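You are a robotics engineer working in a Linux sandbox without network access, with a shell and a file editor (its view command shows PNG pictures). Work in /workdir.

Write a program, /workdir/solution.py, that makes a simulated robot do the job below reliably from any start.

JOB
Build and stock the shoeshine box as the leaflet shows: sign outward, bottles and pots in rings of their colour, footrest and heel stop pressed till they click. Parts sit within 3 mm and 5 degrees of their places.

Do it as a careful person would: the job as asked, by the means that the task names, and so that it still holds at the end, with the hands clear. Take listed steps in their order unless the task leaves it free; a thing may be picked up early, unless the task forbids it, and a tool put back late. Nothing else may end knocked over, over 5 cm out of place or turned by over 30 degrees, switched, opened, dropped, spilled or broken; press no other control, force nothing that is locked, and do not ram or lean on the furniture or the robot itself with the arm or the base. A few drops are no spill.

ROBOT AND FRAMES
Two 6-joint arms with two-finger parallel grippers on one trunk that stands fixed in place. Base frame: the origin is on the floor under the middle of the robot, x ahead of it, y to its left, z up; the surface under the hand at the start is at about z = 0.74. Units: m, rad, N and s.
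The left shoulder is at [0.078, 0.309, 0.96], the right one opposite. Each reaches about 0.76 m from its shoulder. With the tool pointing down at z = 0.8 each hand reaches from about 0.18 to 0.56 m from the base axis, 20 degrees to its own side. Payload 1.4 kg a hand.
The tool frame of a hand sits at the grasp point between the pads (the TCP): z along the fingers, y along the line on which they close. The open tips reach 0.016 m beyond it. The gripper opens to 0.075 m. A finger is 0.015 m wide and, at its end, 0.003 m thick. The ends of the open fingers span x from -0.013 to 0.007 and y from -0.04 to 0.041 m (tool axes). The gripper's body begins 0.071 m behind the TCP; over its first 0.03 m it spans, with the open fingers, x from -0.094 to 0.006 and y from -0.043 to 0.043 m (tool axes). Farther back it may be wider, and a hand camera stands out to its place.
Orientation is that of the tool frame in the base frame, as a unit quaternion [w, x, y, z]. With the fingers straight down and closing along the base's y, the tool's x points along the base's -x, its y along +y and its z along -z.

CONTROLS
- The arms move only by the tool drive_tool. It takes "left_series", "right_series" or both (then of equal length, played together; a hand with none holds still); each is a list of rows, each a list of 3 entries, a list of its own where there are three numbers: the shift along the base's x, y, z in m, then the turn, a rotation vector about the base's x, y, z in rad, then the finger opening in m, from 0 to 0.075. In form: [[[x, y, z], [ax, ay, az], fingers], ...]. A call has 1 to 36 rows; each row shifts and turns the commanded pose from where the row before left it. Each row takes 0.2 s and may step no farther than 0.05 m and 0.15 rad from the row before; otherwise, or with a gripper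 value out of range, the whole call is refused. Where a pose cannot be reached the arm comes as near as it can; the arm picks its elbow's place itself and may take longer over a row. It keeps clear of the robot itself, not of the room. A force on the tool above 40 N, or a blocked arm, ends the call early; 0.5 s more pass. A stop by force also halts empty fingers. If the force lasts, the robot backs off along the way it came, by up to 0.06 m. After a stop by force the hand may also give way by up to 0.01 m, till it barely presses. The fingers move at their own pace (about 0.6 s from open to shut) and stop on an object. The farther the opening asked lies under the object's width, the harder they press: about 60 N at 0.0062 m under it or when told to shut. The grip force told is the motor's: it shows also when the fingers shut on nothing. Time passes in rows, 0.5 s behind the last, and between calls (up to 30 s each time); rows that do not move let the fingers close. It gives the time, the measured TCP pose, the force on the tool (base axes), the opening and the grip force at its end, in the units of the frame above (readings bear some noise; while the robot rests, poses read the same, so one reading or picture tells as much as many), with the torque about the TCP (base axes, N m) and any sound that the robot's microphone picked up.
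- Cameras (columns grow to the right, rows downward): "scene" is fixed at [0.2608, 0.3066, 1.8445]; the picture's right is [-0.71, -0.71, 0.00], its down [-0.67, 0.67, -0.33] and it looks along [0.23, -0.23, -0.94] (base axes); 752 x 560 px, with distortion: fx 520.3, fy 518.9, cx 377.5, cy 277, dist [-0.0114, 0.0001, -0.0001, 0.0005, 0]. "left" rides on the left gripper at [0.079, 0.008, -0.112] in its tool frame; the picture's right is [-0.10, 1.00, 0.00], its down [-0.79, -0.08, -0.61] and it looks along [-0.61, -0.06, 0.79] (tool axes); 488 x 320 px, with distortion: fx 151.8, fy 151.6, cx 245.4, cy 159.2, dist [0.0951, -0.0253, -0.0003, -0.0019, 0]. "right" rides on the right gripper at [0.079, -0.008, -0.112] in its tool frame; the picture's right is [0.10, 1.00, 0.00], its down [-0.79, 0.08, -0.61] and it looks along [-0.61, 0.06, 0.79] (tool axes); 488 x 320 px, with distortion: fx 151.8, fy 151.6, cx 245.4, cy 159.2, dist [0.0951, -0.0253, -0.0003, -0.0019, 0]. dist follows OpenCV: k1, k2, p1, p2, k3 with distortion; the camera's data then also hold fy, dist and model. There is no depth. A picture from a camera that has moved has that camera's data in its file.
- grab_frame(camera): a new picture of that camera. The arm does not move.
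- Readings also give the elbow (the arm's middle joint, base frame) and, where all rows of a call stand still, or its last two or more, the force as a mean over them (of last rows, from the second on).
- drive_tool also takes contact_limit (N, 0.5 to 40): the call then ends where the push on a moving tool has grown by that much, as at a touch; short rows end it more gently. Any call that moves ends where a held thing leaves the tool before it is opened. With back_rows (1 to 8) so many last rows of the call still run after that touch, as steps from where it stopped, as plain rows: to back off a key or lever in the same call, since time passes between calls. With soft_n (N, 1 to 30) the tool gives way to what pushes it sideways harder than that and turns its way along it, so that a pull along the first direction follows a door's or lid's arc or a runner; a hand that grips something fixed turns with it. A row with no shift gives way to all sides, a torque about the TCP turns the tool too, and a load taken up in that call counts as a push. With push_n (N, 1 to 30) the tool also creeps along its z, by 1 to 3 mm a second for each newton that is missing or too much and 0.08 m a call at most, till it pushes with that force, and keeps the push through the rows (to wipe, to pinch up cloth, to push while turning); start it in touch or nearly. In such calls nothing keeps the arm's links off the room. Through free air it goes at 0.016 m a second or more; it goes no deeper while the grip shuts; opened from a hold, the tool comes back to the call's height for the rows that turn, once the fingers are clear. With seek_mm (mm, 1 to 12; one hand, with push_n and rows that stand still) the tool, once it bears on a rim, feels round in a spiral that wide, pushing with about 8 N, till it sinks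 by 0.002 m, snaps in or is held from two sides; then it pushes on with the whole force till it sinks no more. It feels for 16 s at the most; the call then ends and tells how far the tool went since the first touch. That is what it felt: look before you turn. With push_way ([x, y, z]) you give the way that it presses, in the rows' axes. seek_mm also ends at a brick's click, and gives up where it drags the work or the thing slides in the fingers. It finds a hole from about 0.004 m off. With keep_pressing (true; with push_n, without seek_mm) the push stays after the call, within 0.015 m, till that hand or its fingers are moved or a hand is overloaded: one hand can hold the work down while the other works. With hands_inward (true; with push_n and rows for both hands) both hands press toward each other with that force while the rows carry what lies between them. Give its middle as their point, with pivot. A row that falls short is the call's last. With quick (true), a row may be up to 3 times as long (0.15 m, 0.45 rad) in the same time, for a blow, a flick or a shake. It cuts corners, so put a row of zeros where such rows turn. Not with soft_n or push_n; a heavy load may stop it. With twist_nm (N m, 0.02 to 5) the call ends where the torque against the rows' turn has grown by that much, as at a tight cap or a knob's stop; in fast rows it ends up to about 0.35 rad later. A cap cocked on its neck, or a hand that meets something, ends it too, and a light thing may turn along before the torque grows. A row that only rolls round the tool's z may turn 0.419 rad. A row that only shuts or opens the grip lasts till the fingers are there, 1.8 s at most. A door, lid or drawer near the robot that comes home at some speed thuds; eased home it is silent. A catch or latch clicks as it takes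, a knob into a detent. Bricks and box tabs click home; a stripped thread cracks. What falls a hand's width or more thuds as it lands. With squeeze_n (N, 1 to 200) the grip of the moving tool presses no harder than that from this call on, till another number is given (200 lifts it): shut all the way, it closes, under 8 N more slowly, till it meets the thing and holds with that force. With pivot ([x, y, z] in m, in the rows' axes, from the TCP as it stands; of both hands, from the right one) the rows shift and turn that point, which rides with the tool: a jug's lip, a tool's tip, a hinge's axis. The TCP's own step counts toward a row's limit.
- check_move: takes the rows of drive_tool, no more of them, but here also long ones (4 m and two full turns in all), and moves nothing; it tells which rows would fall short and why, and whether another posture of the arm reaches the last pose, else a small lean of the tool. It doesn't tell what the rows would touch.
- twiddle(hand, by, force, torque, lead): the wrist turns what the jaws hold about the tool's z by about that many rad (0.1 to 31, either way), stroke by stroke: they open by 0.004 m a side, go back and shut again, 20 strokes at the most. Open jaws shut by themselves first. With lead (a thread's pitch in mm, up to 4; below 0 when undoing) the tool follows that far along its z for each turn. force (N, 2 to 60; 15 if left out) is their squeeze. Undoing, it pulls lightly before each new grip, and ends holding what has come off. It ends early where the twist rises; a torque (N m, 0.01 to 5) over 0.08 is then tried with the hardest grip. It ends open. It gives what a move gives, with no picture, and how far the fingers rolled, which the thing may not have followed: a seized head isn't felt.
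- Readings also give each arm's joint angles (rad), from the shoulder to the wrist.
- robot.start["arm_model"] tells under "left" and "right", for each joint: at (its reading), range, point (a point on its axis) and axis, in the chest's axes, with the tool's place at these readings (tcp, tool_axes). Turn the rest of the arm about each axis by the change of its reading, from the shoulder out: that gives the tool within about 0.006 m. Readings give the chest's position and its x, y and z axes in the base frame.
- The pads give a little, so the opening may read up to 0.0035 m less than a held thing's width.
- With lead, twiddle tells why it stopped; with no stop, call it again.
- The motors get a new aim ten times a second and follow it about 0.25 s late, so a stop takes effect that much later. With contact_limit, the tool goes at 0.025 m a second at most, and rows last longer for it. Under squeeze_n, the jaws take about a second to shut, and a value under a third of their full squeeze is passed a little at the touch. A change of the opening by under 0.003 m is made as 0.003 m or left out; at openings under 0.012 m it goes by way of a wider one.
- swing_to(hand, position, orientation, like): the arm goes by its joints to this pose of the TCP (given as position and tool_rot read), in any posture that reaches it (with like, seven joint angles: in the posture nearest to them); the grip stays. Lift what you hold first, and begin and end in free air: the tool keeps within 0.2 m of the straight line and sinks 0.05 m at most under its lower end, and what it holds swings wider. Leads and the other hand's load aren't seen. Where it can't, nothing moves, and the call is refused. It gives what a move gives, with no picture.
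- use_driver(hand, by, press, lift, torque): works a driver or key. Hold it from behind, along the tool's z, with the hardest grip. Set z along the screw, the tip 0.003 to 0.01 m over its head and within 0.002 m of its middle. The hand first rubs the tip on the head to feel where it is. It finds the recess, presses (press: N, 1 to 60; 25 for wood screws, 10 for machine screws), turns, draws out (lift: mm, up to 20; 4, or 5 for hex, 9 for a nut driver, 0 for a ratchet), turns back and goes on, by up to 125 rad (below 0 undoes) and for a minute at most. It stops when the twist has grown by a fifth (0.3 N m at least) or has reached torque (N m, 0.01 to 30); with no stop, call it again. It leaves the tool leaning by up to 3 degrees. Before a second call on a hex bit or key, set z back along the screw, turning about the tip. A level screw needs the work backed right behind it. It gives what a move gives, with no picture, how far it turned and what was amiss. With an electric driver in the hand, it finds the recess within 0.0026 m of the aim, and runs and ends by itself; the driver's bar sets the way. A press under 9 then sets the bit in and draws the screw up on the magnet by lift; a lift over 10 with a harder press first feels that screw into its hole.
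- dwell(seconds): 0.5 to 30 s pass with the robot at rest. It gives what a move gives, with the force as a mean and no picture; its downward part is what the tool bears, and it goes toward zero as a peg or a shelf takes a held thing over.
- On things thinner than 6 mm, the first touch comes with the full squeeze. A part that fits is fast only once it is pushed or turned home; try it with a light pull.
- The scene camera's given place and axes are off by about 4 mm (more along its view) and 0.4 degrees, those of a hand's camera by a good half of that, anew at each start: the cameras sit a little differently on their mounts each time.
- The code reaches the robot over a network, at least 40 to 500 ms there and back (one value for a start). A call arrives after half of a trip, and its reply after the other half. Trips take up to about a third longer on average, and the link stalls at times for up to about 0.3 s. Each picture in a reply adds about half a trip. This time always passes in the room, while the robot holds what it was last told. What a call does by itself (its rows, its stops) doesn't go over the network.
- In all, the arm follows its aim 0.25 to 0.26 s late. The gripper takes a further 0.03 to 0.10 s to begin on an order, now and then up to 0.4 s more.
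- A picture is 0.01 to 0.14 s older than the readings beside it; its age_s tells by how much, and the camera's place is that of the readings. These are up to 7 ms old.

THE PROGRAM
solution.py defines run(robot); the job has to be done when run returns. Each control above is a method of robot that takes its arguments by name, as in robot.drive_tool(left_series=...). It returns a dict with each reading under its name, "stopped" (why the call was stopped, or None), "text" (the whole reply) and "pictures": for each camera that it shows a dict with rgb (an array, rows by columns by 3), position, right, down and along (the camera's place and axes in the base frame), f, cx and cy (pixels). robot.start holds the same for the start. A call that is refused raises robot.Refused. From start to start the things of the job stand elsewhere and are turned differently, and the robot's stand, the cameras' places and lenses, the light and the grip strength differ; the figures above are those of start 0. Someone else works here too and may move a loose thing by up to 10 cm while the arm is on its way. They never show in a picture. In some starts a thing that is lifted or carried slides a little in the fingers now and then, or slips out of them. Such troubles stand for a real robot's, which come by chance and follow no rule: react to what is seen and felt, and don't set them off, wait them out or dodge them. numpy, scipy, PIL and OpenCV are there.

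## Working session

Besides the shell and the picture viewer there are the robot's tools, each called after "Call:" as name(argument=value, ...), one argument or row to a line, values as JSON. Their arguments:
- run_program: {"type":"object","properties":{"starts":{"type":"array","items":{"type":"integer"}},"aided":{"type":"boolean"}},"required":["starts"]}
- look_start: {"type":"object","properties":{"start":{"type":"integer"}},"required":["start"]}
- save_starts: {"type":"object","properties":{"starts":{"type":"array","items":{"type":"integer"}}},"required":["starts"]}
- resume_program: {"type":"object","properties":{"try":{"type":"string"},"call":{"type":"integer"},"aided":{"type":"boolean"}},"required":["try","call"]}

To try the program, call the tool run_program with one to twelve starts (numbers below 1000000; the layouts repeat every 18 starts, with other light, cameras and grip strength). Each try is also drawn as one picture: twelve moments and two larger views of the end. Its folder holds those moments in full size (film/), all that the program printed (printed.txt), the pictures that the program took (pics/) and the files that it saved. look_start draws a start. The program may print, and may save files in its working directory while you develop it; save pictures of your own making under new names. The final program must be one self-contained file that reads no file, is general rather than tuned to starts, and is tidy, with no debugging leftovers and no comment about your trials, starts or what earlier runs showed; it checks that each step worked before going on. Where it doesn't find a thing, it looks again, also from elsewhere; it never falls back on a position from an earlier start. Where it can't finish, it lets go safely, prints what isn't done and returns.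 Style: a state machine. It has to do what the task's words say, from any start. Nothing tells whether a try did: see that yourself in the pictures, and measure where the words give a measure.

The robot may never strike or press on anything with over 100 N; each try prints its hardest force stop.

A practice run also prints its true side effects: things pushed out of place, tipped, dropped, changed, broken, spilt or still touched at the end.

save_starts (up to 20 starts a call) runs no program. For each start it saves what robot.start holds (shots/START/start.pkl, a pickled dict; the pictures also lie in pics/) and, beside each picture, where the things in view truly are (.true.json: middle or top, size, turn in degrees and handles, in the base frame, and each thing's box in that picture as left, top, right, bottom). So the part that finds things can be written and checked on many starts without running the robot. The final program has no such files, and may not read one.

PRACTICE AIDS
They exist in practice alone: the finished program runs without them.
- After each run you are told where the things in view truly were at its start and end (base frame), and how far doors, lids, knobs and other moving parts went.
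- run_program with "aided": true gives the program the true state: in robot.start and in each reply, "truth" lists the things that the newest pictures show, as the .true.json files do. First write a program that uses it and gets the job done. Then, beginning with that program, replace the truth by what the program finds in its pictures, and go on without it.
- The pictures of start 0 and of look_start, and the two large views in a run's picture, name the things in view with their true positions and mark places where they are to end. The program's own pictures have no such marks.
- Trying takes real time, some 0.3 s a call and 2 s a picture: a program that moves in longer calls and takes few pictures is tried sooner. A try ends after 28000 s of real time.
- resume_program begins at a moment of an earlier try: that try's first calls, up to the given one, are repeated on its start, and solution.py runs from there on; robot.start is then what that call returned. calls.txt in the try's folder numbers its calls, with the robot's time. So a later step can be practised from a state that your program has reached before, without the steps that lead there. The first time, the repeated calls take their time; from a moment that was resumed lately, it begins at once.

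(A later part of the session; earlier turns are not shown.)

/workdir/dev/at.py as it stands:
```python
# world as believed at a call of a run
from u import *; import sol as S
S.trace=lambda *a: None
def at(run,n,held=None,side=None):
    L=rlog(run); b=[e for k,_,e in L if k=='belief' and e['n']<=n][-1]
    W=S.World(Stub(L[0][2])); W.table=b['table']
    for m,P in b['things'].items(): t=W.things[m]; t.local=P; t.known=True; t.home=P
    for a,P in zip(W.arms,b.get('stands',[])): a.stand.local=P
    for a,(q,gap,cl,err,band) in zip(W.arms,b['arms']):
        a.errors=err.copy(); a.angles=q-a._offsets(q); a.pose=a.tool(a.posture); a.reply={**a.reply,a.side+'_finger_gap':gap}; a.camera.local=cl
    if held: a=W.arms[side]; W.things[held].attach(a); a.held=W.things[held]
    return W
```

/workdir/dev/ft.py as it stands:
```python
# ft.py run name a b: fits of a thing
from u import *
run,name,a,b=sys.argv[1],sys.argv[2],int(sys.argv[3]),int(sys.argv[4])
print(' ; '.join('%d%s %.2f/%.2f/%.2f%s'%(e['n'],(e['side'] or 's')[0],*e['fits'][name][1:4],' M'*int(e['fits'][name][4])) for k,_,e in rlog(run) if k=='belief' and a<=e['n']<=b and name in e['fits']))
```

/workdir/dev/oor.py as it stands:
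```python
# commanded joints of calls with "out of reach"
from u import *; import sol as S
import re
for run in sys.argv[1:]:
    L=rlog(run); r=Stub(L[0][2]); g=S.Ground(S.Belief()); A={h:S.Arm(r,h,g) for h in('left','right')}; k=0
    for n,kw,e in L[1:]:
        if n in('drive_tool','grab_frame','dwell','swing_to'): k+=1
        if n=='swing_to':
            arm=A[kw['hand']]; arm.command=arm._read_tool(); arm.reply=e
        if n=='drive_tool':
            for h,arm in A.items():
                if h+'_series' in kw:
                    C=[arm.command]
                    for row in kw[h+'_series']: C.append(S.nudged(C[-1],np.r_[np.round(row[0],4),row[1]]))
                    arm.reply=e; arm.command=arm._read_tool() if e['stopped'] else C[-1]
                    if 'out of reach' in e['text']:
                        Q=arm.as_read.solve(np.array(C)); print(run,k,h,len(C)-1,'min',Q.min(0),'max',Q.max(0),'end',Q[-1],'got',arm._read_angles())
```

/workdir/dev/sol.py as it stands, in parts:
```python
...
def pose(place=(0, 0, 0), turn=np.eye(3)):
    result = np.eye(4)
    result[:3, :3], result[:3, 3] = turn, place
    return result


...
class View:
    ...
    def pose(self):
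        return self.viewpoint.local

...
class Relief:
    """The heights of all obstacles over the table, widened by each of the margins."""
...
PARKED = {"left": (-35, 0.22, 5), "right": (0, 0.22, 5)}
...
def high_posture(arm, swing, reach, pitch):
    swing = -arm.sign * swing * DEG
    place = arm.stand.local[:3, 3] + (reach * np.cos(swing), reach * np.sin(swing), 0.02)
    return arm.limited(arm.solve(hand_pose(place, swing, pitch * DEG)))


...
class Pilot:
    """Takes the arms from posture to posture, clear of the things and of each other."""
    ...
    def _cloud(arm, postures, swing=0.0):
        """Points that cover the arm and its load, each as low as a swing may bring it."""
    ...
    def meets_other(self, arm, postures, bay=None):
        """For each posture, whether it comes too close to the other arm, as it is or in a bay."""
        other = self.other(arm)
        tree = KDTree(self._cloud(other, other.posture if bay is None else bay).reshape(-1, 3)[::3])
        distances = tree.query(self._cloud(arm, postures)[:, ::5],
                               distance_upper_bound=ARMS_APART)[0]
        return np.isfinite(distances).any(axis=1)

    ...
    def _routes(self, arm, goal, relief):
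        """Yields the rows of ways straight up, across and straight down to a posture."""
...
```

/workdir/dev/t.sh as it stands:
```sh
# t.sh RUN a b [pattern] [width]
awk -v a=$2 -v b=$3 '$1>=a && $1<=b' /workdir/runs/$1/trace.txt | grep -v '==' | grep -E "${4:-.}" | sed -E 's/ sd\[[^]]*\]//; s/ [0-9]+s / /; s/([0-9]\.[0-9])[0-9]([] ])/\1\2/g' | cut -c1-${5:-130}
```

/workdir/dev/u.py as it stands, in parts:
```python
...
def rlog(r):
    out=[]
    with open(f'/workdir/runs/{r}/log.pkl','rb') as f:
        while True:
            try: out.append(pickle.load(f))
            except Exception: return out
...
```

```bash
cd /workdir/dev && cp -r ../src /tmp/src_033; export OMP_NUM_THREADS=1 OPENBLAS_NUM_THREADS=1; python sm.py -s 033 | cut -c1-420; python fin.py 033 | cut -c1-250; ./t.sh 033_start66 0 75 "" 200 | head -70
```

```text
## 033_start37 747 1528s The box is built and stocked. | calls 748 real 2317 cpu 290
64 long panel: L(1,-0d) W aa e6 e0 e0 aa e6 e11 s6 s0 c0.6/2 
411 dauber 1: R(0,10d) W aaa e9 s18 s1 s-1 W c6.5/7 t8 
527 brush: R(2,20d) W aaaa e5 s-1 W c2.6/1 
642 footrest: L(2,10d) W aaaa e6 s4 P14 P22! c1.3/0 
676 heel stop: Rrelay(11,95d) <681 right hand out of reach, approached as far as the arm can: r> <682 the right arm fell short> 
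683 heel stop: Rrelay(11,90d) s3 s0 
701 heel stop: R(1,55d) W aaaaa e4 s1 P14 P22 P30! c0.8/1 W W FINISH@747
## 033_start38 766 1392s The box is built and stocked. | calls 767 real 2187 cpu 320
63 long panel: L(6,30d) W aaa e4 e6 s24 s4 s2 s-0 c0.6/1 FIND@118 FIND@121 
676 footrest: L(1,20d) W aaaa e6 s4 P14! c1.2/0 
708 heel stop: Rrelay(11,-95d) s2 s1 
727 heel stop: R(2,55d) W aaa e6 s1 P14 P22! c1.6/2 W W FINISH@766
## 033_start39 772 1431s The box is built and stocked. | calls 773 real 2170 cpu 255
637 footrest: L(0,10d) <646 row 7 (left hand): the held thing left the tool; the command> FIND@648 
649 footrest: L(1,20d) W aa e7 s3 P14 P22! c1.0/0 
676 heel stop: Rrelay(10,90d) s4 s1 
703 heel stop: R(1,55d) W aaaaa e0 aaaaa e6 s1 P14 P22 P30! c1.2/1 W W FINISH@772
## 033_start42 689 1281s The box is built and stocked. | calls 690 real 2002 cpu 247
481 brush: R(4,40d) <492 row 9 (right hand): the held thing left the tool; the comman> FIND@494 
580 footrest: L(1,10d) W aaa e7 s3 P14 P22! c1.3/0 
611 heel stop: Rrelay(11,-70d) s4 s3 
634 heel stop: L(2,-35d) W aa e8 s2 P14 P22 c1.9/1 
664 heel stop: L(1,15d) s1 P14 P22 P30! c0.7/3 W W FINISH@689
## 033_start5 720 1346s The box is built and stocked. | calls 722 real 2107 cpu 281
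24 heel stop: Lrelay(15,120d) s1 s1 
291 black pot: Rrelay(11,30d) s4 s1 
643 footrest: L(2,20d) W aa e6 s4 P14 P22! c1.2/0 
670 heel stop: L(4,65d) W aaaa e7 s2 P14 P22! W c0.7/1 W W FINISH@720
## 033_start61 739 1477s The box is built and stocked. | calls 741 real 2355 cpu 267
67 long panel: L(2,30d) W aaa e1 e0 aa e7 e8 s18 s4 s0 c1.8/2 FIND@124 
601 footrest: L(1,-0d) W aaa e6 s4 P14 P22 P30! c1.2/0 
633 heel stop: Rrelay(12,110d) s3 s2 
652 heel stop: L(2,-45d) W aa e4 s1 P14 P22 c1.6/1 
684 heel stop: L(1,-0d) s2 P14 P22 P30 P35 P39 W c0.8/2 
708 heel stop: L(1,5d) s4 P14 P22 P30 P35 P39! W c1.7/1 W W FINISH@739
## 033_start62 1004 1838s The box is built and stocked. | calls 1005 real 2776 cpu 324
24 sign panel: L(1,-0d) <36 row 7 (left hand): the held thing left the tool; the command> FIND@38 
186 end panel 2: L(4,-20d) W aaa e7 e-0 e3 aaa e5 e9 s14 s3 s1 c0.8/1 
347 red pot: R(1,30d) <358 row 9 (right hand): the held thing left the tool; the comman> FIND@360 
397 black pot: R(1,30d) <405 row 11 (right hand): the held thing left the tool; the comma> FIND@407 
414 black pot: Rrelay(13,-90d) s2 s1 
518 black bottle: L(0,20d) <532 row 9 (left hand): the held thing left the tool; the command> FIND@534 
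535 black bottle: Rrelay(12,-90d) s4 s0 
594 white bottle: L(0,10d) <606 the white bottle is not between the fingers> 
607 white bottle: L(0,20d) <614 the white bottle is not between the fingers> 
615 white bottle: L(0,10d) SET_ASIDE@628 s1 
639 white bottle: L(1,20d) <644 the white bottle is not between the fingers> 
830 pillar 1: L(2,50d) <837 the pillar 1 is not between the fingers> 
907 footrest: R(1,30d) <919 row 7 (right hand): the held thing left the tool; the comman> FIND@921 
922 footrest: R(2,40d) W aaa e7 s3 P14 P22! c0.9/0 
952 heel stop: Rrelay(11,-95d) s2 s1 
968 heel stop: R(2,55d) W aa e6 s2 P14 P22! W c0.8/1 W W FINISH@1004
## 033_start63 732 1326s The box is built and stocked. | calls 733 real 2082 cpu 238
168 end panel 1: L(2,-0d) W aaa e9 e9 <194 the end panel 1 is far off its way> SET_ASIDE@196 s4 s2 
426 white bottle: L(1,20d) <434 row 7 (left hand): the held thing left the tool; the command> FIND@436 
615 footrest: L(2,-0d) W aaa e5 s3 P14 P22! c1.1/0 
654 heel stop: Rrelay(11,-95d) s4 s1 
671 heel stop: R(2,55d) W aa e1 aa e1 aaa e5 s2 P14 P22 P30! c1.1/2 W W FINISH@732
## 033_start64 745 1391s The box is built and stocked. | calls 746 real 2218 cpu 317
<22 survey ['brush', 'pillar 2', 'footrest'] 0.96> W 
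273 red pot: R(0,10d) FIND@277 
310 black pot: R(1,30d) <318 row 8 (right hand): the held thing left the tool; the comman> FIND@320 
661 footrest: R(3,30d) W aa e7 s3 P14 P22! c1.3/0 
688 heel stop: Rrelay(11,90d) s3 s0 
706 heel stop: R(2,55d) W aaaa e8 s1 P14 P22! c1.3/1 W W FINISH@745
## 033_start65 814 1813s The box is built and stocked. | calls 815 real 2672 cpu 288
69 long panel: Lrelay(23,20d) s5 s-1 
133 end panel 2: Lrelay(13,-0d) s3 s-0 
591 pillar 2: L(2,40d) aa e1 W aaaa e-0 aa e-0 aaaaa e1 aa e-1 aa e7 s59 s20 s5 s0 c1.5/0 
721 footrest: R(2,50d) W aa e2 a e4 s2 P14 P22! c1.0/0 
757 heel stop: Rrelay(11,90d) s3 s1 
773 heel stop: R(2,55d) W aaaa e5 s2 P14 P22! W c1.3/0 W W FINISH@814
## 033_start66 317 552s l, end panel 1, end panel 2, deck, red pot, black pot, brown pot, brown bottle, black bottle, white bottle, dauber 1, dauber 2, brush, pillar 1, pillar 2, footrest, heel stop (the right arm fell short). | calls 317 real 771 cpu 66
24 heel stop: Rrelay(13,-50d) s2 s1 
43 sign panel: L(1,-0d) W aaaaa e-7 e10 e0 e1 <83 right hand out of reach, approached as far as the arm can: r> <84 the right arm fell short> <87 right hand out of reach, approached as far as the arm can: r> <88 the right arm fell short> <91 right hand out of reach, approached as far as the arm can: r> <92 the right arm fell sho
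## 033_start68 878 1742s The box is built and stocked. | calls 880 real 2726 cpu 344
352 black bottle: R(2,20d) <359 the black bottle is not between the fingers> FIND@360 
373 black bottle: R(2,-20d) aaaa e3 W aa e3 aa e2 aaa e3 aa e2 aaaaa e2 aaaaa e3 aaaaa e-0 aaaaa e3 SET_ASIDE@511 s2 s-1 
759 footrest: L(4,-30d) FIND@763 
764 footrest: L(5,-10d) W aaa e7 s2 P14 P22! c1.2/0 
801 heel stop: Rrelay(11,85d) s3 s1 
822 heel stop: R(1,55d) W aaa e4 s2 P14 P22 c1.6/1 
852 heel stop: R(1,25d) s1 P14 P22 P30! c1.1/2 W W FINISH@878
033_start37 18 
033_start38 17 dauber 1 [-2.1, 1.4, 0.0] t0 y0; brush [-2.0, -1.0, -1.0] t0 y0
033_start39 17 
033_start42 17 dauber 2 [-2.6, -0.2, 0.0] t0 y0
033_start5 16 dauber 2 [-2.9, 0.3, 0.0] t0 y0
033_start61 17 brush [-1.0, -2.0, -1.0] t0 y0
033_start62 18 sign panel [-0.3, 0.7, 0.0] t0 y-180
033_start63 15 dauber 2 [-2.4, -0.7, 0.0] t0 y0
033_start64 18 
033_start65 16 brush [0.0, -3.0, -1.0] t0 y0
033_start66 0 
033_start68 18 
22 found frame [0.9 0.6] [0.4 0.0 0.7] 1.00
22 found deck [1.0 0.7] [0.3 0.3 0.7] 1.00
22 found full rack [0.8 0.8] [0.5 0.3 0.7] 1.00
22 found footrest [1.1 0.8] [0.3 -0.0 0.7] 1.00
22 found red pot [0.9] [0.2 -0.2 0.7] 1.00
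22 found black pot [0.9 0.6] [0.4 -0.3 0.7] 1.00
22 found brown pot [1.0 0.6] [0.7 -0.3 0.7] 1.00
22 found brush [1.1 0.3] [0.3 -0.3 0.7] 1.00
22 found brown bottle [0.9 0.4] [0.6 -0.1 0.7] 1.00
22 found black bottle [1.0 0.3] [0.5 -0.2 0.7] 1.00
22 found white bottle [0.8 0.7] [0.5 -0.4 0.7] 1.00
22 found pillar 1 [1.0 1.0] [0.6 -0.4 0.7] 1.00
22 found pillar 2 [1.0] [0.6 0.0 0.7] 1.00
22 found dauber 1 [1.1 1.1] [0.4 -0.1 0.7] 1.00
22 found dauber 2 [1.1 0.5] [0.4 -0.2 0.7] 1.00
22 found block [1.1] [0.5 -0.3 0.7] 1.00
22 found heel stop [1.0 0.9] [0.6 -0.0 0.7] 0.00
22 survey [] 0.99
22 watch right frame [1.0 0.6 0.4 -1.6 -0.7 -0.8] 14.24
24 label 0.29
24 hop right False 13.4 heel stop [-10.2 0.0 26.5] -50.00
29 grasp off [-0.3 2.0 1.6] [0.5 -0.1 0.4]
31 grasp off [-0.9 1.0 -1.2] [-0.0 0.1 0.3]
32 gap 37.1 40.00
33 carry cost 0.51
36 straighten [-1.3 0.9 0.1] [-0.5 0.3 0.9] 1.3 fit 0.75
38    view right heel stop moved 0.63/0.73/0.96
38 seated 1.5 fit 0.63
38 straighten [2.0 3.3 -0.1] [0.3 -0.2 0.0] 1.3 fit 0.63
40    view right heel stop moved 0.67/0.74/0.96
40 seated 1.3 fit 0.67
43 hop left True 0.7 sign panel [-42.0 0.0 35.0] -0.00
49 grasp off [0.3 -0.8 -1.8] [0.2 0.1 -0.2]
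50 gap 5.1 6.00
51 carry cost 0.11
53 watch right sign panel [1.0 0.0 0.7 -1.4 0.2 0.2] 1.83
55 align [4.9 -4.2 -8.7] [-3.4 -1.0 -0.1] 17.3 fit 0.8 err[1.8 -0.1 -0.2] tilt 0
58    view left sign panel moved 0.81/0.64/0.53
58 align [0.5 -0.7 16.8] [7.9 0.3 -0.7] 18.5 fit 0.8 err[0.7 4.5 -0.8] tilt 3
60    view right sign panel 0.35/0.72/0.71
61 align [0.3 -0.2 3.9] [1.1 -0.1 -0.4] 3.6 fit 0.8 err[0.5 4.7 0.4] tilt 5
63    view right sign panel 0.27/0.55/0.71
64 align [-1.3 -0.0 0.8] [0.6 0.2 0.0] 3.0 fit 0.8 err[1.0 5.2 0.3] tilt 6
66    view right sign panel 0.34/0.59/0.71
67 align [-0.6 0.4 1.1] [0.8 0.5 -0.1] 2.5 fit 0.8 err[0.7 4.9 0.4] tilt 6
69    view right sign panel 0.37/0.59/0.71
72    view right sign panel moved 0.79/0.79/0.73
73 entered -7.0 0.5 fit 0.6 err[1.1 0.4 -0.7] tilt 2
```

```bash
cd /workdir/dev && export OMP_NUM_THREADS=1 OPENBLAS_NUM_THREADS=1; ./t.sh 033_start66 73 95 "" 260; python oor.py 033_start66 | head -12 | cut -c1-250; cat hs.py ov.py | head -50
```

```text
73 entered -7.0 0.5 fit 0.6 err[1.1 0.4 -0.7] tilt 2
76 entered 10.0 0.6 fit 0.7 err[1.5 0.2 -0.4] tilt 4
79 entered 0.3 9.9 fit 0.7 err[1.3 0.1 -0.1] tilt 3
82 entered 0.8 7.5 fit 0.6 err[0.7 0.8 -0.2] tilt 2
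83    text right hand out of reach, approached as far as the arm can: row 4 (row 4: the arm would meet the other arm; short by 0.012 m and 0.035 rad)
84 mishap the right arm fell short
86 carry cost 0.24
87    text right hand out of reach, approached as far as the arm can: row 3 (row 3: the arm would meet the other arm; short by 0.031 m and 0.105 rad)
88 mishap the right arm fell short
90 carry cost 0.24
91    text right hand out of reach, approached as far as the arm can: row 3 (row 3: the arm would meet the other arm; short by 0.038 m and 0.1 rad)
92 mishap the right arm fell short
94 carry cost 0.24
95    text right hand out of reach, approached as far as the arm can: row 3 (row 3: the arm would meet the other arm; short by 0.039 m and 0.1 rad)
033_start66 83 right 18 min [-0.01 -0.12  0.33 -1.43 -0.    0.04] max [ 1.    0.08  0.7  -0.27  0.21  0.28] end [-0.01 -0.1   0.35 -0.3   0.01  0.06] got [ 0.85  0.04  0.67 -1.29  0.19  0.25]
033_start66 87 right 16 min [-0.01 -0.12  0.33 -1.29 -0.    0.04] max [ 0.86  0.04  0.68 -0.27  0.19  0.25] end [-0.   -0.1   0.34 -0.3   0.01  0.06] got [ 0.84  0.04  0.67 -1.28  0.19  0.25]
033_start66 91 right 16 min [-0.01 -0.12  0.33 -1.28 -0.    0.04] max [ 0.85  0.04  0.68 -0.27  0.19  0.25] end [-0.   -0.1   0.34 -0.3   0.01  0.06] got [ 0.84  0.04  0.67 -1.28  0.19  0.25]
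033_start66 95 right 16 min [-0.01 -0.12  0.33 -1.28 -0.    0.04] max [ 0.85  0.04  0.68 -0.27  0.19  0.25] end [-0.   -0.1   0.34 -0.3   0.01  0.06] got [ 0.84  0.04  0.67 -1.28  0.19  0.25]
033_start66 99 right 16 min [-0.01 -0.12  0.33 -1.28 -0.    0.04] max [ 0.85  0.04  0.68 -0.27  0.19  0.25] end [-0.   -0.1   0.34 -0.3   0.01  0.06] got [ 0.84  0.04  0.67 -1.28  0.19  0.25]
033_start66 103 right 16 min [-0.01 -0.12  0.33 -1.28 -0.    0.04] max [ 0.85  0.04  0.67 -0.27  0.19  0.25] end [-0.   -0.1   0.34 -0.3   0.01  0.06] got [ 0.84  0.04  0.67 -1.28  0.19  0.25]
033_start66 107 right 16 min [-0.01 -0.12  0.33 -1.28 -0.    0.04] max [ 0.85  0.04  0.67 -0.27  0.19  0.25] end [-0.   -0.1   0.34 -0.3   0.01  0.06] got [ 0.84  0.04  0.67 -1.28  0.19  0.25]
033_start66 111 right 16 min [-0.01 -0.12  0.33 -1.28 -0.    0.04] max [ 0.84  0.04  0.67 -0.27  0.19  0.25] end [-0.   -0.1   0.34 -0.3   0.01  0.06] got [ 0.84  0.04  0.67 -1.28  0.19  0.25]
033_start66 115 right 16 min [-0.01 -0.12  0.33 -1.28 -0.    0.04] max [ 0.84  0.04  0.67 -0.27  0.19  0.25] end [-0.   -0.1   0.34 -0.3   0.01  0.06] got [ 0.84  0.04  0.67 -1.28  0.19  0.25]
033_start66 119 right 16 min [-0.01 -0.12  0.33 -1.28 -0.    0.04] max [ 0.84  0.04  0.67 -0.27  0.19  0.25] end [-0.   -0.1   0.34 -0.3   0.01  0.06] got [ 0.84  0.04  0.67 -1.28  0.19  0.25]
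033_start66 122 right 16 min [-0.78 -0.11 -1.33 -0.3  -0.4  -0.34] max [-0.    0.93  0.34  0.72  0.02  0.06] end [-0.77  0.93 -1.33  0.72 -0.4  -0.33] got [ 0.84  0.04  0.67 -1.28  0.19  0.25]
033_start66 125 right 16 min [-1.14  0.93 -1.33  0.72 -0.5  -1.33] max [-0.77  1.1  -1.33  1.01 -0.39 -0.32] end [-1.13  1.1  -1.33  1.01 -0.5  -1.33] got [ 0.84  0.04  0.67 -1.28  0.19  0.25]
# hs.py run a b names...: calls with hand readings and true places
from u import *
run,a,b=sys.argv[1],int(sys.argv[2]),int(sys.argv[3]); n=0
for k,kw,e in rlog(run):
    if k in('start','belief','op','trace'): continue
    n+=1
    if not a<=n<=b: continue
    if k=='grab_frame': print(n,kw['camera'][0],' | '.join('%s %s y%d t%d'%(t['name'][:5],(np.array(t['centre'])*1e3).round().astype(int),t['yaw'],t['tilt']) for t in e.get('truth',[]) if any(w in t['name'] for w in sys.argv[4:])))
    else:
        s='left' if 'left_series' in kw or kw.get('hand')=='left' else 'right'
        print(n,k[:5],s[0],len(kw.get(s+'_series',[])),(np.array(e[s+'_position'])*1e3).round(1),e[s+'_wrist_force'])
# usage: ov.py run k focus n1 n2 ...   (focus: thing name or '-' for whole picture; 'raw:' prefix for no overlay)
import sys; from u import *; import sol as S
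run,k,focus=sys.argv[1],float(sys.argv[2]),sys.argv[3]; L=load(run); C=cat(S); ims=[]
raw=focus.startswith('raw:'); focus=focus.replace('raw:','')
for n in map(int,sys.argv[4:]):
    v,b,rep=bview(S,L,n); box=None
    if focus!='-':
        px=v.project(S.apply(b['things'][focus],C[focus].shape.corners)); lo=np.clip(px.min(0)-22,0,v.size); hi=np.clip(px.max(0)+22,0,v.size); box=(*lo,*hi)
    im=cv2.resize(v.rgb.astype(np.uint8),None,fx=k,fy=k,interpolation=cv2.INTER_CUBIC)
    B=[(C[m].shape.solids,P) for m,P in b['things'].items()]
    for m,P in b['things'].items():
        if raw: break
        sh=C[m].shape; o=S.Outline(sh,v.eye(P)); o.keep(v.shows(o.point,sh,P,[x for x in B if x[1] is not P]))
        for u in v.project(S.apply(P,o.point)):
            x,y=np.rint((u+.5)*k-.5).astype(int)
            if 0<=y<im.shape[0] and 0<=x<im.shape[1]: im[y:y+1+(k>2.5),x:x+1+(k>2.5)]=(255,255,0) if m==focus else (0,255,0)
    if box is not None:
        x0,y0,x1,y1=(np.array(box)*k).astype(int); im=im[y0:y1,x0:x1]
    im=np.ascontiguousarray(im[::-1,::-1] if v.size[1]==320 else im); cv2.putText(im,str(n),(2,12),0,.45,(255,0,255),1); ims.append(im)
w=max(i.shape[1] for i in ims); M=tile(ims,max(1,min(len(ims),1500//w))); wr('ov',M); print(M.shape)Exception ignored on flushing sys.stdout:
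BrokenPipeError: [Errno 32] Broken pipe
```

```bash
cd /workdir/dev && export OMP_NUM_THREADS=1 OPENBLAS_NUM_THREADS=1; python hs.py 033_start66 49 90 "sign panel" | cut -c1-250; python - <<'EOF'
from u import *
L=rlog('033_start66'); n=0
for k,kw,r in L[1:]:
    if k in('trace','op','belief'): continue
    n+=1
    if n in (83,84): print(r['text'][:1500]); print({a:(len(b) if isinstance(b,list) else b) for a,b in kw.items()})
EOF
```

```text
49 l sign  [505 335 765] y-90 t0
50 drive l 1 [505.9 377.1 779.9] [0.5, 0.7, -0.4]
51 l sign  [505 335 765] y-90 t0
52 drive l 27 [379.8  63.2 842.7] [-0.5, 0.1, -0.7]
53 l sign  [381  25 828] y-89 t0
54 drive r 23 [240.2  22.3 877.1] [0.4, 2.1, 0.2]
55 r sign  [381  25 828] y-89 t0
56 drive l 12 [384.6  61.4 837.8] [0.4, -0.8, -0.3]
57 r sign  [387  23 825] y-89 t3
58 l sign  [387  23 825] y-89 t3
59 drive l 20 [383.1  53.8 842.7] [-1.4, 1.2, -0.7]
60 r sign  [387  18 824] y-89 t5
61 l sign  [387  18 824] y-89 t5
62 drive l 8 [383.7  53.1 845.4] [-0.5, 1.1, -0.7]
63 r sign  [387  17 826] y-89 t6
64 l sign  [387  17 826] y-90 t6
65 drive l 7 [383.2  52.6 845.6] [-1.3, 0.9, -0.8]
66 r sign  [387  17 826] y-89 t6
67 l sign  [387  17 826] y-89 t6
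68 drive l 8 [383.1  52.7 846.9] [-0.7, 0.7, -0.9]
69 r sign  [387  17 827] y-89 t6
70 l sign  [387  17 827] y-89 t6
71 drive l 35 [381.3  54.  835.6] [-0.1, 0.4, 0.4]
72 r sign  [384  17 819] y-90 t2
73 l sign  [384  17 819] y-90 t2
74 drive l 35 [379.   55.8 823.5] [-2.4, 1.8, 0.4]
75 r sign  [381  18 810] y-90 t4
76 l sign  [381  18 810] y-90 t4
77 drive l 35 [380.9  58.8 824. ] [0.4, -1.5, 0.6]
78 r sign  [384  21 810] y-89 t3
79 l sign  [384  21 810] y-89 t3
80 drive l 35 [380.8  60.5 825.3] [-1.0, 0.0, 0.5]
81 r sign  [385  22 811] y-89 t2
82 l sign  [385  22 811] y-89 t2
83 drive r 18 [275.4 -22.9 884.8] [0.6, 0.1, -2.1]
84 swing r 0 [272.3 -24.8 883.2] [0.3, -0.8, -0.1]
85 dwell r 0 [272.3 -24.8 883.2] [-0.2, -0.9, -0.6]
86 drive l 1 [380.6  59.9 825.6] [0.0, -1.0, -0.9]
87 drive r 16 [275.2 -27.2 883.2] [0.3, 1.5, -1.8]
88 swing r 0 [274.8 -26.9 883.1] [-0.1, -0.2, 0.7]
89 dwell r 0 [274.8 -26.9 883.1] [-0.2, 0.3, 0.5]
90 drive l 1 [380.2  59.5 825.7] [-0.2, 0.7, -0.3]
time_s: 214.1
left_position: [0.3809, 0.0606, 0.8253]
left_tool_rot: [-0.053, 0.7, 0.71, 0.064]
left_wrist_force: [-0.7, 1.2, -1.2]
left_moment: [-0.03, -0.03, 0.01]
left_finger_gap: 0.0051
left_grip_force: 49.9
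left_joint angles: [0.771, 0.829, 0.0, 1.314, 1.103, 1.7, -0.777]
left_elbow: [0.214, 0.15, 1.138]
right_position: [0.2754, -0.0229, 0.8848]
right_tool_rot: [0.245, -0.524, 0.798, 0.169]
right_wrist_force: [0.6, 0.1, -2.1]
right_moment: [0.04, -0.06, 0.07]
right_finger_gap: 0.0578
right_grip_force: 0.1
right_joint angles: [0.853, 0.04, 0.0, 2.244, 0.279, 1.384, -0.253]
right_elbow: [0.0799, -0.277, 1.2239]
right hand out of reach, approached as far as the arm can: row 4 (row 4: the arm would meet the other arm; short by 0.012 m and 0.035 rad)
right joints allow a turn about the tool's z of: [0.0, -1.745]
chest position: [-0.0001, 0.0001, 0.9602]
chest axes: [[1.0, 0.0, 0.0], [0.0, 1.0, 0.0], [0.0, 0.0, 1.0]]
{'right_series': 18}
time_s: 215.1
left_position: [0.3809, 0.0606, 0.8253]
left_tool_rot: [-0.053, 0.7, 0.71, 0.064]
left_wrist_force: [-0.4, 1.1, 0.9]
left_moment: [-0.12, 0.05, -0.02]
left_finger_gap: 0.0051
left_grip_force: 50.1
left_joint angles: [0.771, 0.829, 0.0, 1.314, 1.103, 1.7, -0.777]
left_elbow: [0.214, 0.15, 1.138]
right_position: [0.2723, -0.0248, 0.8832]
right_tool_rot: [0.237, -0.525, 0.8, 0.168]
right_wrist_force: [0.3, -0.8, -0.1]
right_moment: [-0.04, 0.03, 0.02]
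right_finger_gap: 0.0578
right_grip_force: 0.2
right_joint angles: [0.855, 0.042, 0.0, 2.244, 0.293, 1.382, -0.251]
right_elbow: [0.0799, -0.277, 1.2239]
chest position: [-0.0001, 0.0001, 0.9602]
chest axes: [[1.0, 0.0, 0.0], [0.0, 1.0, 0.0], [0.0, 0.0, 1.0]]
{'hand': 'right', 'position': 3, 'orientation': 4, 'like': 7}
```

```bash
cd /workdir/dev && export OMP_NUM_THREADS=1 OPENBLAS_NUM_THREADS=1; cat > t8.py <<'EOF'
from at import *
import itertools
from scipy.spatial import KDTree
W=at('033_start66',82,'sign panel',0); P=S.Pilot(W); l,r=W.arms
print(l.posture,r.posture, l.pose[:3,3], r.pose[:3,3], l.camera.pose[:3,3], r.camera.pose[:3,3])
def lab(a,i):
    n=len(a.hand_skin)
    if i<n: return 'hand%s'%(a.hand_skin[i]*1e3).round()
    for k,p in a.link_skins.items():
        if i<n+len(p): return 'link%d%s'%(k,(p[i-n]*1e3).round())
        n+=len(p)
    return 'load'
tree=KDTree(P._cloud(l,l.posture))
def near(q):
    c=P._cloud(r,q); d,i=tree.query(c); j=d.argmin(); return d[j]*1e3,lab(r,j),lab(l,i[j]),c[j]
print(near(r.posture))
for path in itertools.islice(P._routes(r,S.high_posture(r,*S.PARKED['right']),S.Relief(W)),4):
    print(len(path),P.meets_other(r,path).sum(),np.array([near(q)[0] for q in path]).round(), near(path[3])[1:])
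W=at('033_start66',55,'sign panel',0); P=S.Pilot(W); l,r=W.arms; tree=KDTree(P._cloud(l,l.posture)); print(near(r.posture), len(P._cloud(r,r.posture)))
EOF
python t8.py; ./t.sh 033_start66 118 130 "" 260
```

```text
[-0.76  0.84 -0.26 -0.45  0.11 -0.78] [ 1.    0.08  0.71 -1.45  0.2   0.23] [0.39 0.07 0.82] [0.24 0.02 0.88] [0.39 0.13 0.95] [ 0.21 -0.1   0.91]
(np.float64(15.452612257964907), 'link3[  97.  -15. -101.]', 'link2[144. -36.  24.]', array([0.28, 0.02, 1.07], dtype=float32))
13 5 [ 15.  11.   5.   8.  21.  30.  38.  47.  67.  90. 114. 140. 169.] ('hand[-95. -12. -56.]', 'hand[ -65.  -23. -182.]', array([ 0.36, -0.04,  0.99], dtype=float32))
17 6 [ 15.  14.  15.  16.  17.  20.  27.  37.  48.  57.  60.  71.  85.  92. 111. 135. 169.] ('link3[  97.  -15. -101.]', 'link2[142. -40.  36.]', array([0.28, 0.02, 1.09], dtype=float32))
19 7 [ 15.   8.   2.   3.   9.  17.  29.  39.  68. 109. 127. 130. 134. 139. 144. 151. 156. 162. 169.] ('hand[-85. -21. -52.]', 'link3[ 35. -31. -74.]', array([ 0.39, -0.05,  0.97], dtype=float32))
16 10 [ 15.   6.   3.   3.   1.   2.   2.   3.   2.   6.  24.  52.  83. 112. 141. 169.] ('hand[-93. -36. -75.]', 'hand[ -44.  -32. -197.]', array([ 0.36, -0.01,  1.01], dtype=float32))
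(np.float64(36.2290064623337), 'link3[ 97. -27. -90.]', 'link2[192. -38.  37.]', array([0.29, 0.01, 1.08], dtype=float32)) 2072
118 carry cost 0.05
119    text right hand out of reach, approached as far as the arm can: row 3 (row 3: the arm would meet the other arm; short by 0.037 m and 0.1 rad)
119 mishap it found no way there; nothing moved
121 carry cost 0.05
122    text right hand out of reach, approached as far as the arm can: row 3 (row 3: the arm would meet the other arm; short by 0.041 m and 0.1 rad)
122 mishap it found no way there; nothing moved
124 carry cost 0.05
125    text right hand out of reach, approached as far as the arm can: row 3 (row 3: the arm would meet the other arm; short by 0.0 m and 0.1 rad)
126 mishap the right arm fell short
128 carry cost 0.05
128 carry cost 0.05
129    text right hand out of reach, approached as far as the arm can: row 3 (row 3: the arm would meet the other arm; short by 0.036 m and 0.1 rad)
129 mishap it found no way there; nothing moved
```

```bash
cd /workdir && sed -n '1,44p;150,400p' src/30_vision.py
```

```text
# ------------------------------------------------------------------------------ vision

# In pixels: the error of one point on an edge, and the error that a stretch of edge shares.
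EDGE_NOISE, EDGE_BIAS = 0.6, 0.2


def sample(image, pixels, mode=cv2.INTER_LINEAR):
    return cv2.remap(image, np.ascontiguousarray(pixels, np.float32), None, mode,
                     borderMode=cv2.BORDER_REPLICATE)


class Outline:
    """The edges of a shape that show from one eye point, in the shape's own frame."""

    def __init__(self, shape, eye, focal=np.inf):
        edges = shape.edges
        facing = edges["normals"] @ eye > shape.face_offsets
        rim = facing[:, 0] != facing[:, 1]
        shows = np.flatnonzero(rim | (facing[:, 0] & edges["sharp"]))
        sight = eye - edges["point"][shows]
        spacing = shape.step * MM * norm(np.cross(edges["along"][shows], sight)) / dot(sight, sight)
        shows = shows[np.arange(len(shows)) * 0.618 % 1 < spacing * focal / 1.3]
        edges, rim, first = edges[shows], rim[shows], facing[shows, 0]
        sight = unit(eye - edges["point"])
        bisector = unit(edges["normals"].sum(axis=1))
        out = unit(np.cross(edges["along"], sight))
        out *= np.sign(dot(out, np.where(rim[:, None], bisector, -edges["inward"])))[:, None]
        inset = bisector / dot(bisector, edges["normals"][:, 0])[:, None]
        bulge = np.where(rim[:, None], out, bisector) - inset
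        self.point = edges["point"] + edges["rounding"][:, None] * bulge
        self.along, self.stretch, self.out, self.rim = edges["along"], edges["stretch"], out, rim
        slant = dot(np.where(first[:, None], *edges["normals"].swapaxes(0, 1)), sight)
        self.mirroring = rim & edges["sharp"] & (slant < 0.13)
        self.inner = np.where(first, edges["colours"][:, 0], edges["colours"][:, 1])
        self.outer = np.where(rim, -1, edges["colours"][:, 1])

    def keep(self, chosen):
        for name, values in vars(self).items():
            setattr(self, name, values[chosen])


@dataclasses.dataclass(eq=False)
        greys = self.at(features, bare_table)
        grey = np.median(np.r_[greys, features[::99, 0]], axis=0) if usual is None else usual
        for width in (0.08, 0.05, 0.03, 0.03):
            alike = (norm((greys - grey)[:, 1:]) < width) & (greys[:, 0] > grey[0] - 0.5)
            grey = np.median(np.r_[greys[alike], [grey] * 10], axis=0)
        coarse = grid(np.linspace(-1, 1, 24), np.linspace(-1, 1, 24))[:, ::-1]
        terms, everywhere = (np.c_[np.ones(len(at)), at, at ** 2, at.prod(axis=1)]
                             for at in (2 * bare_table[alike] / self.size - 1, coarse))
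        shading, brighter = np.zeros(6), greys[alike, 0] - grey[0]
        for _ in range(4):
            weighted = terms.T / (1 + ((brighter - terms @ shading - 0.03) / 0.08) ** 2)
            shading = np.linalg.solve(weighted @ terms + 2 * np.eye(6), weighted @ brighter)
        features -= grey
        features[..., 0] -= cv2.resize(np.clip(everywhere @ shading, -0.35, 0.2).reshape(24, 24),
                                       tuple(self.size))
        self.features = cv2.split(features)
        return grey

    def _density(self, colour):
        bright, red, blue, *spreads = COLOURS[COLOUR_NAMES[colour]]
        hue = np.arctan2(blue, red)
        cos, sin = float(np.cos(hue)), float(np.sin(hue))
        redder, bluer = self.features[1] - red, self.features[2] - blue
        offsets = (self.features[0] - bright, redder * cos + bluer * sin,
                   bluer * cos - redder * sin)
        square = sum((offset / spread) ** 2 for offset, spread in zip(offsets, spreads))
        return np.exp(-0.5 * np.minimum(square, 80)) / float(np.prod(spreads))

    def like(self, colour):
        """For each pixel, how much it looks like this colour, from 0 to 1."""
        if colour in self.likeness:
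            return self.likeness[colour]
        own, rival = self._density(colour), self._density(PRINT if colour == TABLE else TABLE)
        result = own / (own + rival + ANY_COLOUR)
        if colour == PRINT:
            marks = cv2.morphologyEx(self.features[0], cv2.MORPH_BLACKHAT, np.ones((5, 5))) > 0.06
            result = np.minimum(1 - self.like(TABLE), 7 * cv2.GaussianBlur(marks * 1.0, (0, 0), 4))
        return self.likeness.setdefault(colour, result)

    def _like_at(self, colours, pixels):
        result = np.zeros(pixels.shape[:2], np.float32)
        for colour in np.unique(colours[colours >= 0]):
            result[colours == colour] = sample(self.like(colour), pixels[colours == colour])
        return result

    def hiders(self, shape, place, bodies):
        """Those solids of the bodies that may stand between the camera and the shape."""
        eye = self.pose[:3, 3]
        sight = apply(place, shape.middle)[0] - eye
        found = []
        for solids, body_pose in bodies:
            centres = apply(body_pose, np.array([solid.middle for solid in solids])) - eye
            share = np.clip(centres @ sight / (sight @ sight), 0, 1)
            apart = norm(centres - np.outer(share, sight)) - share * shape.radius - 0.01
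            near = [solid for solid, way in zip(solids, apart) if way < solid.radius]
            found += [(near, body_pose)] * bool(near)
        return found

    def shows(self, points, shape, place, others):
        """Which of the shape's points are in the picture and not hidden."""
        world = apply(place, points)
        seen = self.contains(self.project(world)) & (world[:, 2] > TABLE_Z - 0.01)
        world = world + 3 * MM * unit(self.pose[:3, 3] - world)
        return (seen & in_sight(self.pose[:3, 3], world, [(shape.solids, place)], -1.3 * MM)
                & in_sight(self.pose[:3, 3], world, others, 0.8 * MM))

    def _template(self, shape, place, others=None, most=130):
        """Points on the shape and just outside it, with their colours and weights."""
        eye = self.eye(place)
        patches = shape.patches
        weights = patches["area"] * dot(patches["normal"], unit(eye - patches["point"]))
        facing = weights > 0.15 * patches["area"]
        patches, weights = patches[facing], weights[facing]
        outline = Outline(shape, eye, self.focal[0])
        outline.keep(outline.outer < 0)
        halo = outline.point + outline.out * (2.2 * self.pixel_size(place[:3, 3]) + 0.5 * MM)
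        if others is None:
            inner = np.unique((np.arange(most) * 0.618 % 1 * len(patches)).astype(int))
            outer = np.arange(0, len(halo), 1 + 2 * len(halo) // most)
            total = weights[inner].sum()
        else:
            inner = self.shows(patches["point"], shape, place, others)
            outer = self.shows(halo, shape, place, others)
            total = weights.sum()
        beyond = eye + 3 * (halo[outer] - eye)
        free = ~np.any([solid.hides(eye, beyond, 0) for solid in shape.solids], axis=0)
        free |= ~outline.rim[outer]
        return (apply(place, patches["point"][inner])[:, None], patches["colour"][inner],
                weights[inner] / total, apply(place, halo[outer][free])[:, None],
                outline.inner[outer][free])

    def match(self, shape, place, others):
        """How well the colours fit on the shape and around it, and how much of it shows."""
        inner, colours, weights, halo, halo_colours = self._template(shape, place, others)
        if not len(inner):
            return 0.0, 0.0, 0.0
        fill = self._like_at(colours, self.project(inner))[:, 0] @ weights / weights.sum()
        spill = self._like_at(halo_colours, self.project(halo)).mean() if len(halo) else 0.0
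        return fill, spill, weights.sum()

    def scan(self, shape, place, shifts, taken):
        """How well the shape fits after each shift.  Taken pixels count as undecided."""
        inner, colours, weights, halo, halo_colours = self._template(shape, place)
        values = []
        for points, names, undecided in ((inner, colours, 0.35), (halo, halo_colours, 0.15)):
            pixels = self.project(points + shifts)
            open_to_see = self.contains(pixels, 0) & ~self.at(taken, pixels)
            values.append(np.where(open_to_see, self._like_at(names, pixels), undecided))
        return weights @ values[0] - 0.7 * values[1].sum(axis=0) / max(1, len(halo))

    def _find_edges(self, outline, place, reach):
        """Looks across each model edge for the picture's edge with fitting colours."""
        pixels, ahead, beside = (self.project(apply(place, outline.point + 1e-4 * way))
                                 for way in (0, outline.along, outline.out))
        across = unit(ahead - pixels)[:, ::-1] * (1, -1)
        across *= np.sign(dot(across, beside - pixels))[:, None]
        steps = np.arange(-reach - 2, reach + 2.01, 0.5)
        line = pixels[:, None] + across[:, None] * steps[:, None]
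        values = sample(self.rgb, line, cv2.INTER_CUBIC)
        change = values[:, 4:-2] - values[:, 2:-4] + 0.5 * (values[:, 5:-1] - values[:, 1:-5])
        strength = norm(change)
        before, peak, after = strength[:, :-2], strength[:, 1:-1], strength[:, 2:]
        inner = self._like_at(outline.inner, line)
        outer = np.where(outline.outer[:, None] < 0, 1 - 0.7 * inner,
                         self._like_at(outline.outer, line))
        fitting = (0.15 + 0.85 * inner[:, :-8]) * (0.15 + 0.85 * outer[:, 8:])
        steps = steps[4:-4]
        quality = peak / (peak + 30) * fitting * ((peak >= before) & (peak > after) & (peak > 9))
        rows = np.arange(len(pixels))
        best = np.argmax(quality * np.exp(-0.5 * (steps / reach) ** 2), axis=1)
        a, b, c = before[rows, best], peak[rows, best], after[rows, best]
        offsets = steps[best] + np.clip(0.25 * (a - c) / np.minimum(a - 2 * b + c, -1e-6), -1, 1)
        return pixels + across * offsets[:, None], across, quality[rows, best]

    def _fit(self, shape, start, others, expected, covariance, reaches):
        """Fits the shape's edges to the picture, given what is known of its pose."""
        place = start
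        prior = np.linalg.inv(covariance)
        for reach in reaches:
            outline = Outline(shape, self.eye(place), self.focal[0])
            outline.keep(self.shows(outline.point, shape, place, others))
            if len(outline.point) < 12:
                return None
            found, across, quality = self._find_edges(outline, place, reach)
            crease = outline.inner == outline.outer
            trust = (np.minimum(1, quality / 0.3) / EDGE_NOISE ** 2
                     * np.select([outline.mirroring, crease], [0.01, 0.3], 1))
            share = 1 / (1 + EDGE_BIAS ** 2 * np.bincount(outline.stretch, trust))[outline.stretch]
            for _ in range(3):
                points = apply(place, outline.point)
                pixels = self.project(points)
                miss = dot(found - pixels, across)
                slope = dot(self.project(points + 1e-5 * np.eye(3)[:, None]) - pixels,
                            across).T / 1e-5
                slope = np.c_[slope, np.cross(points - place[:3, 3], slope)]
                weights = trust * share / (1 + (miss / (0.4 * reach)) ** 2) ** 2
                information = slope.T @ (slope * weights[:, None])
                pull = slope.T @ (weights * miss) + information @ twist_between(expected, place)
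                place = nudged(expected, np.linalg.solve(information + prior, pull))
        votes = ~crease / np.sqrt(1 + 0.1 * np.bincount(outline.stretch))[outline.stretch]
        support = votes @ ((abs(miss) < 0.8) & (quality > 0.06)) / (votes.sum() + 2)
        return Fit(place, information, pull, support, *self.match(shape, place, others))

    def examine(self, shape, expected, bodies, doubt, slack):
        """Fits a shape near where it is expected.  Gives None if too little of it shows."""
        if not self.contains(self.project(apply(expected, shape.patches["point"][::7]))).any():
            return None
        pixel = self.pixel_size(apply(expected, shape.middle)[0])
        others = self.hiders(shape, expected, self.robot_bodies + bodies)
        shown = self.match(shape, expected, others)[2]
        if shown < 0.2 or shown * (shape.radius / pixel) ** 2 < 30:
            return None
        unsure = np.sqrt(np.trace(doubt[:3, :3]))
        fits = [self._fit(shape, expected, others, expected, 4 * doubt, (4, 3, 2, 1.5))]
        if fits[0] and fits[0].support < 0.9:
            fits.append(self._fit(shape, expected, others, expected, doubt + slack,
                                  (5, 4, 3, 2, 1.5)))
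        if fits[-1] and (unsure > 3 * pixel or not fits[-1].sure):
            start = climb([(self, self.cover(others))], shape, expected,
                          max(0.6 * unsure, 2 * pixel), 0.06, self.pose[:3, :3].T)[1]
            reach = np.clip(round(0.2 * shape.radius / pixel), 4, 9)
            fits.append(self._fit(shape, start, others, expected, doubt + 4 * slack,
                                  (reach, reach, 4, 3, 2, 1.5)))

        def worth(fit):
            twist = twist_between(expected, fit.pose)
            return (fit.merit + 0.03 * (fit is fits[0])
                    - 0.015 * np.sqrt(twist @ np.linalg.solve(doubt + slack, twist)))

        return max(filter(None, fits), key=worth, default=None)


def best_place(sights, shape, starts, shifts):
    """The best score and pose among the shifted starts, over (view, taken pixels) pairs."""
    scores = np.mean([[view.scan(shape, start, shifts, taken) for start in starts]
                      for view, taken in sights], axis=0) - 0.01 * norm(shifts)
    start, shift = np.unravel_index(np.argmax(scores), scores.shape)
    return scores[start, shift], shifted(starts[start], shifts[shift])


def climb(sights, shape, place, step, angle, axes=np.eye(3)):
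    """Improves a pose by shifts along the first two axes and turns about the third."""
    score = 0.0
    for scale in (1.0, 0.5, 0.25):
        middle = apply(place, shape.middle)[0]
        starts = [pose(middle) @ turned(axes[2], turn * scale) @ pose(-middle) @ place
                  for turn in dict.fromkeys([0, -angle, angle])]
        shifts = grid(*[np.arange(-3, 4) * step * scale] * 2) @ axes[:2]
        score, place = best_place(sights, shape, starts, shifts)
    return score, place
```

```bash
cd /workdir/dev && export OMP_NUM_THREADS=1 OPENBLAS_NUM_THREADS=1; python ov.py 033_start66 1.5 - 57 58 60 61; python ft.py 033_start66 "sign panel" 50 82 | cut -c1-200
```

```text
(960, 1464, 3)
51l 0.64/0.71/0.52 ; 53l 0.87/0.80/0.45 ; 55r 0.82/0.80/0.73 ; 57r 0.80/0.79/0.72 ; 58l 0.81/0.64/0.53 M ; 60r 0.35/0.72/0.71 ; 61l 0.84/0.67/0.53 ; 63r 0.27/0.55/0.71 ; 64l 0.83/0.68/0.53 ; 66r 0.34/
```

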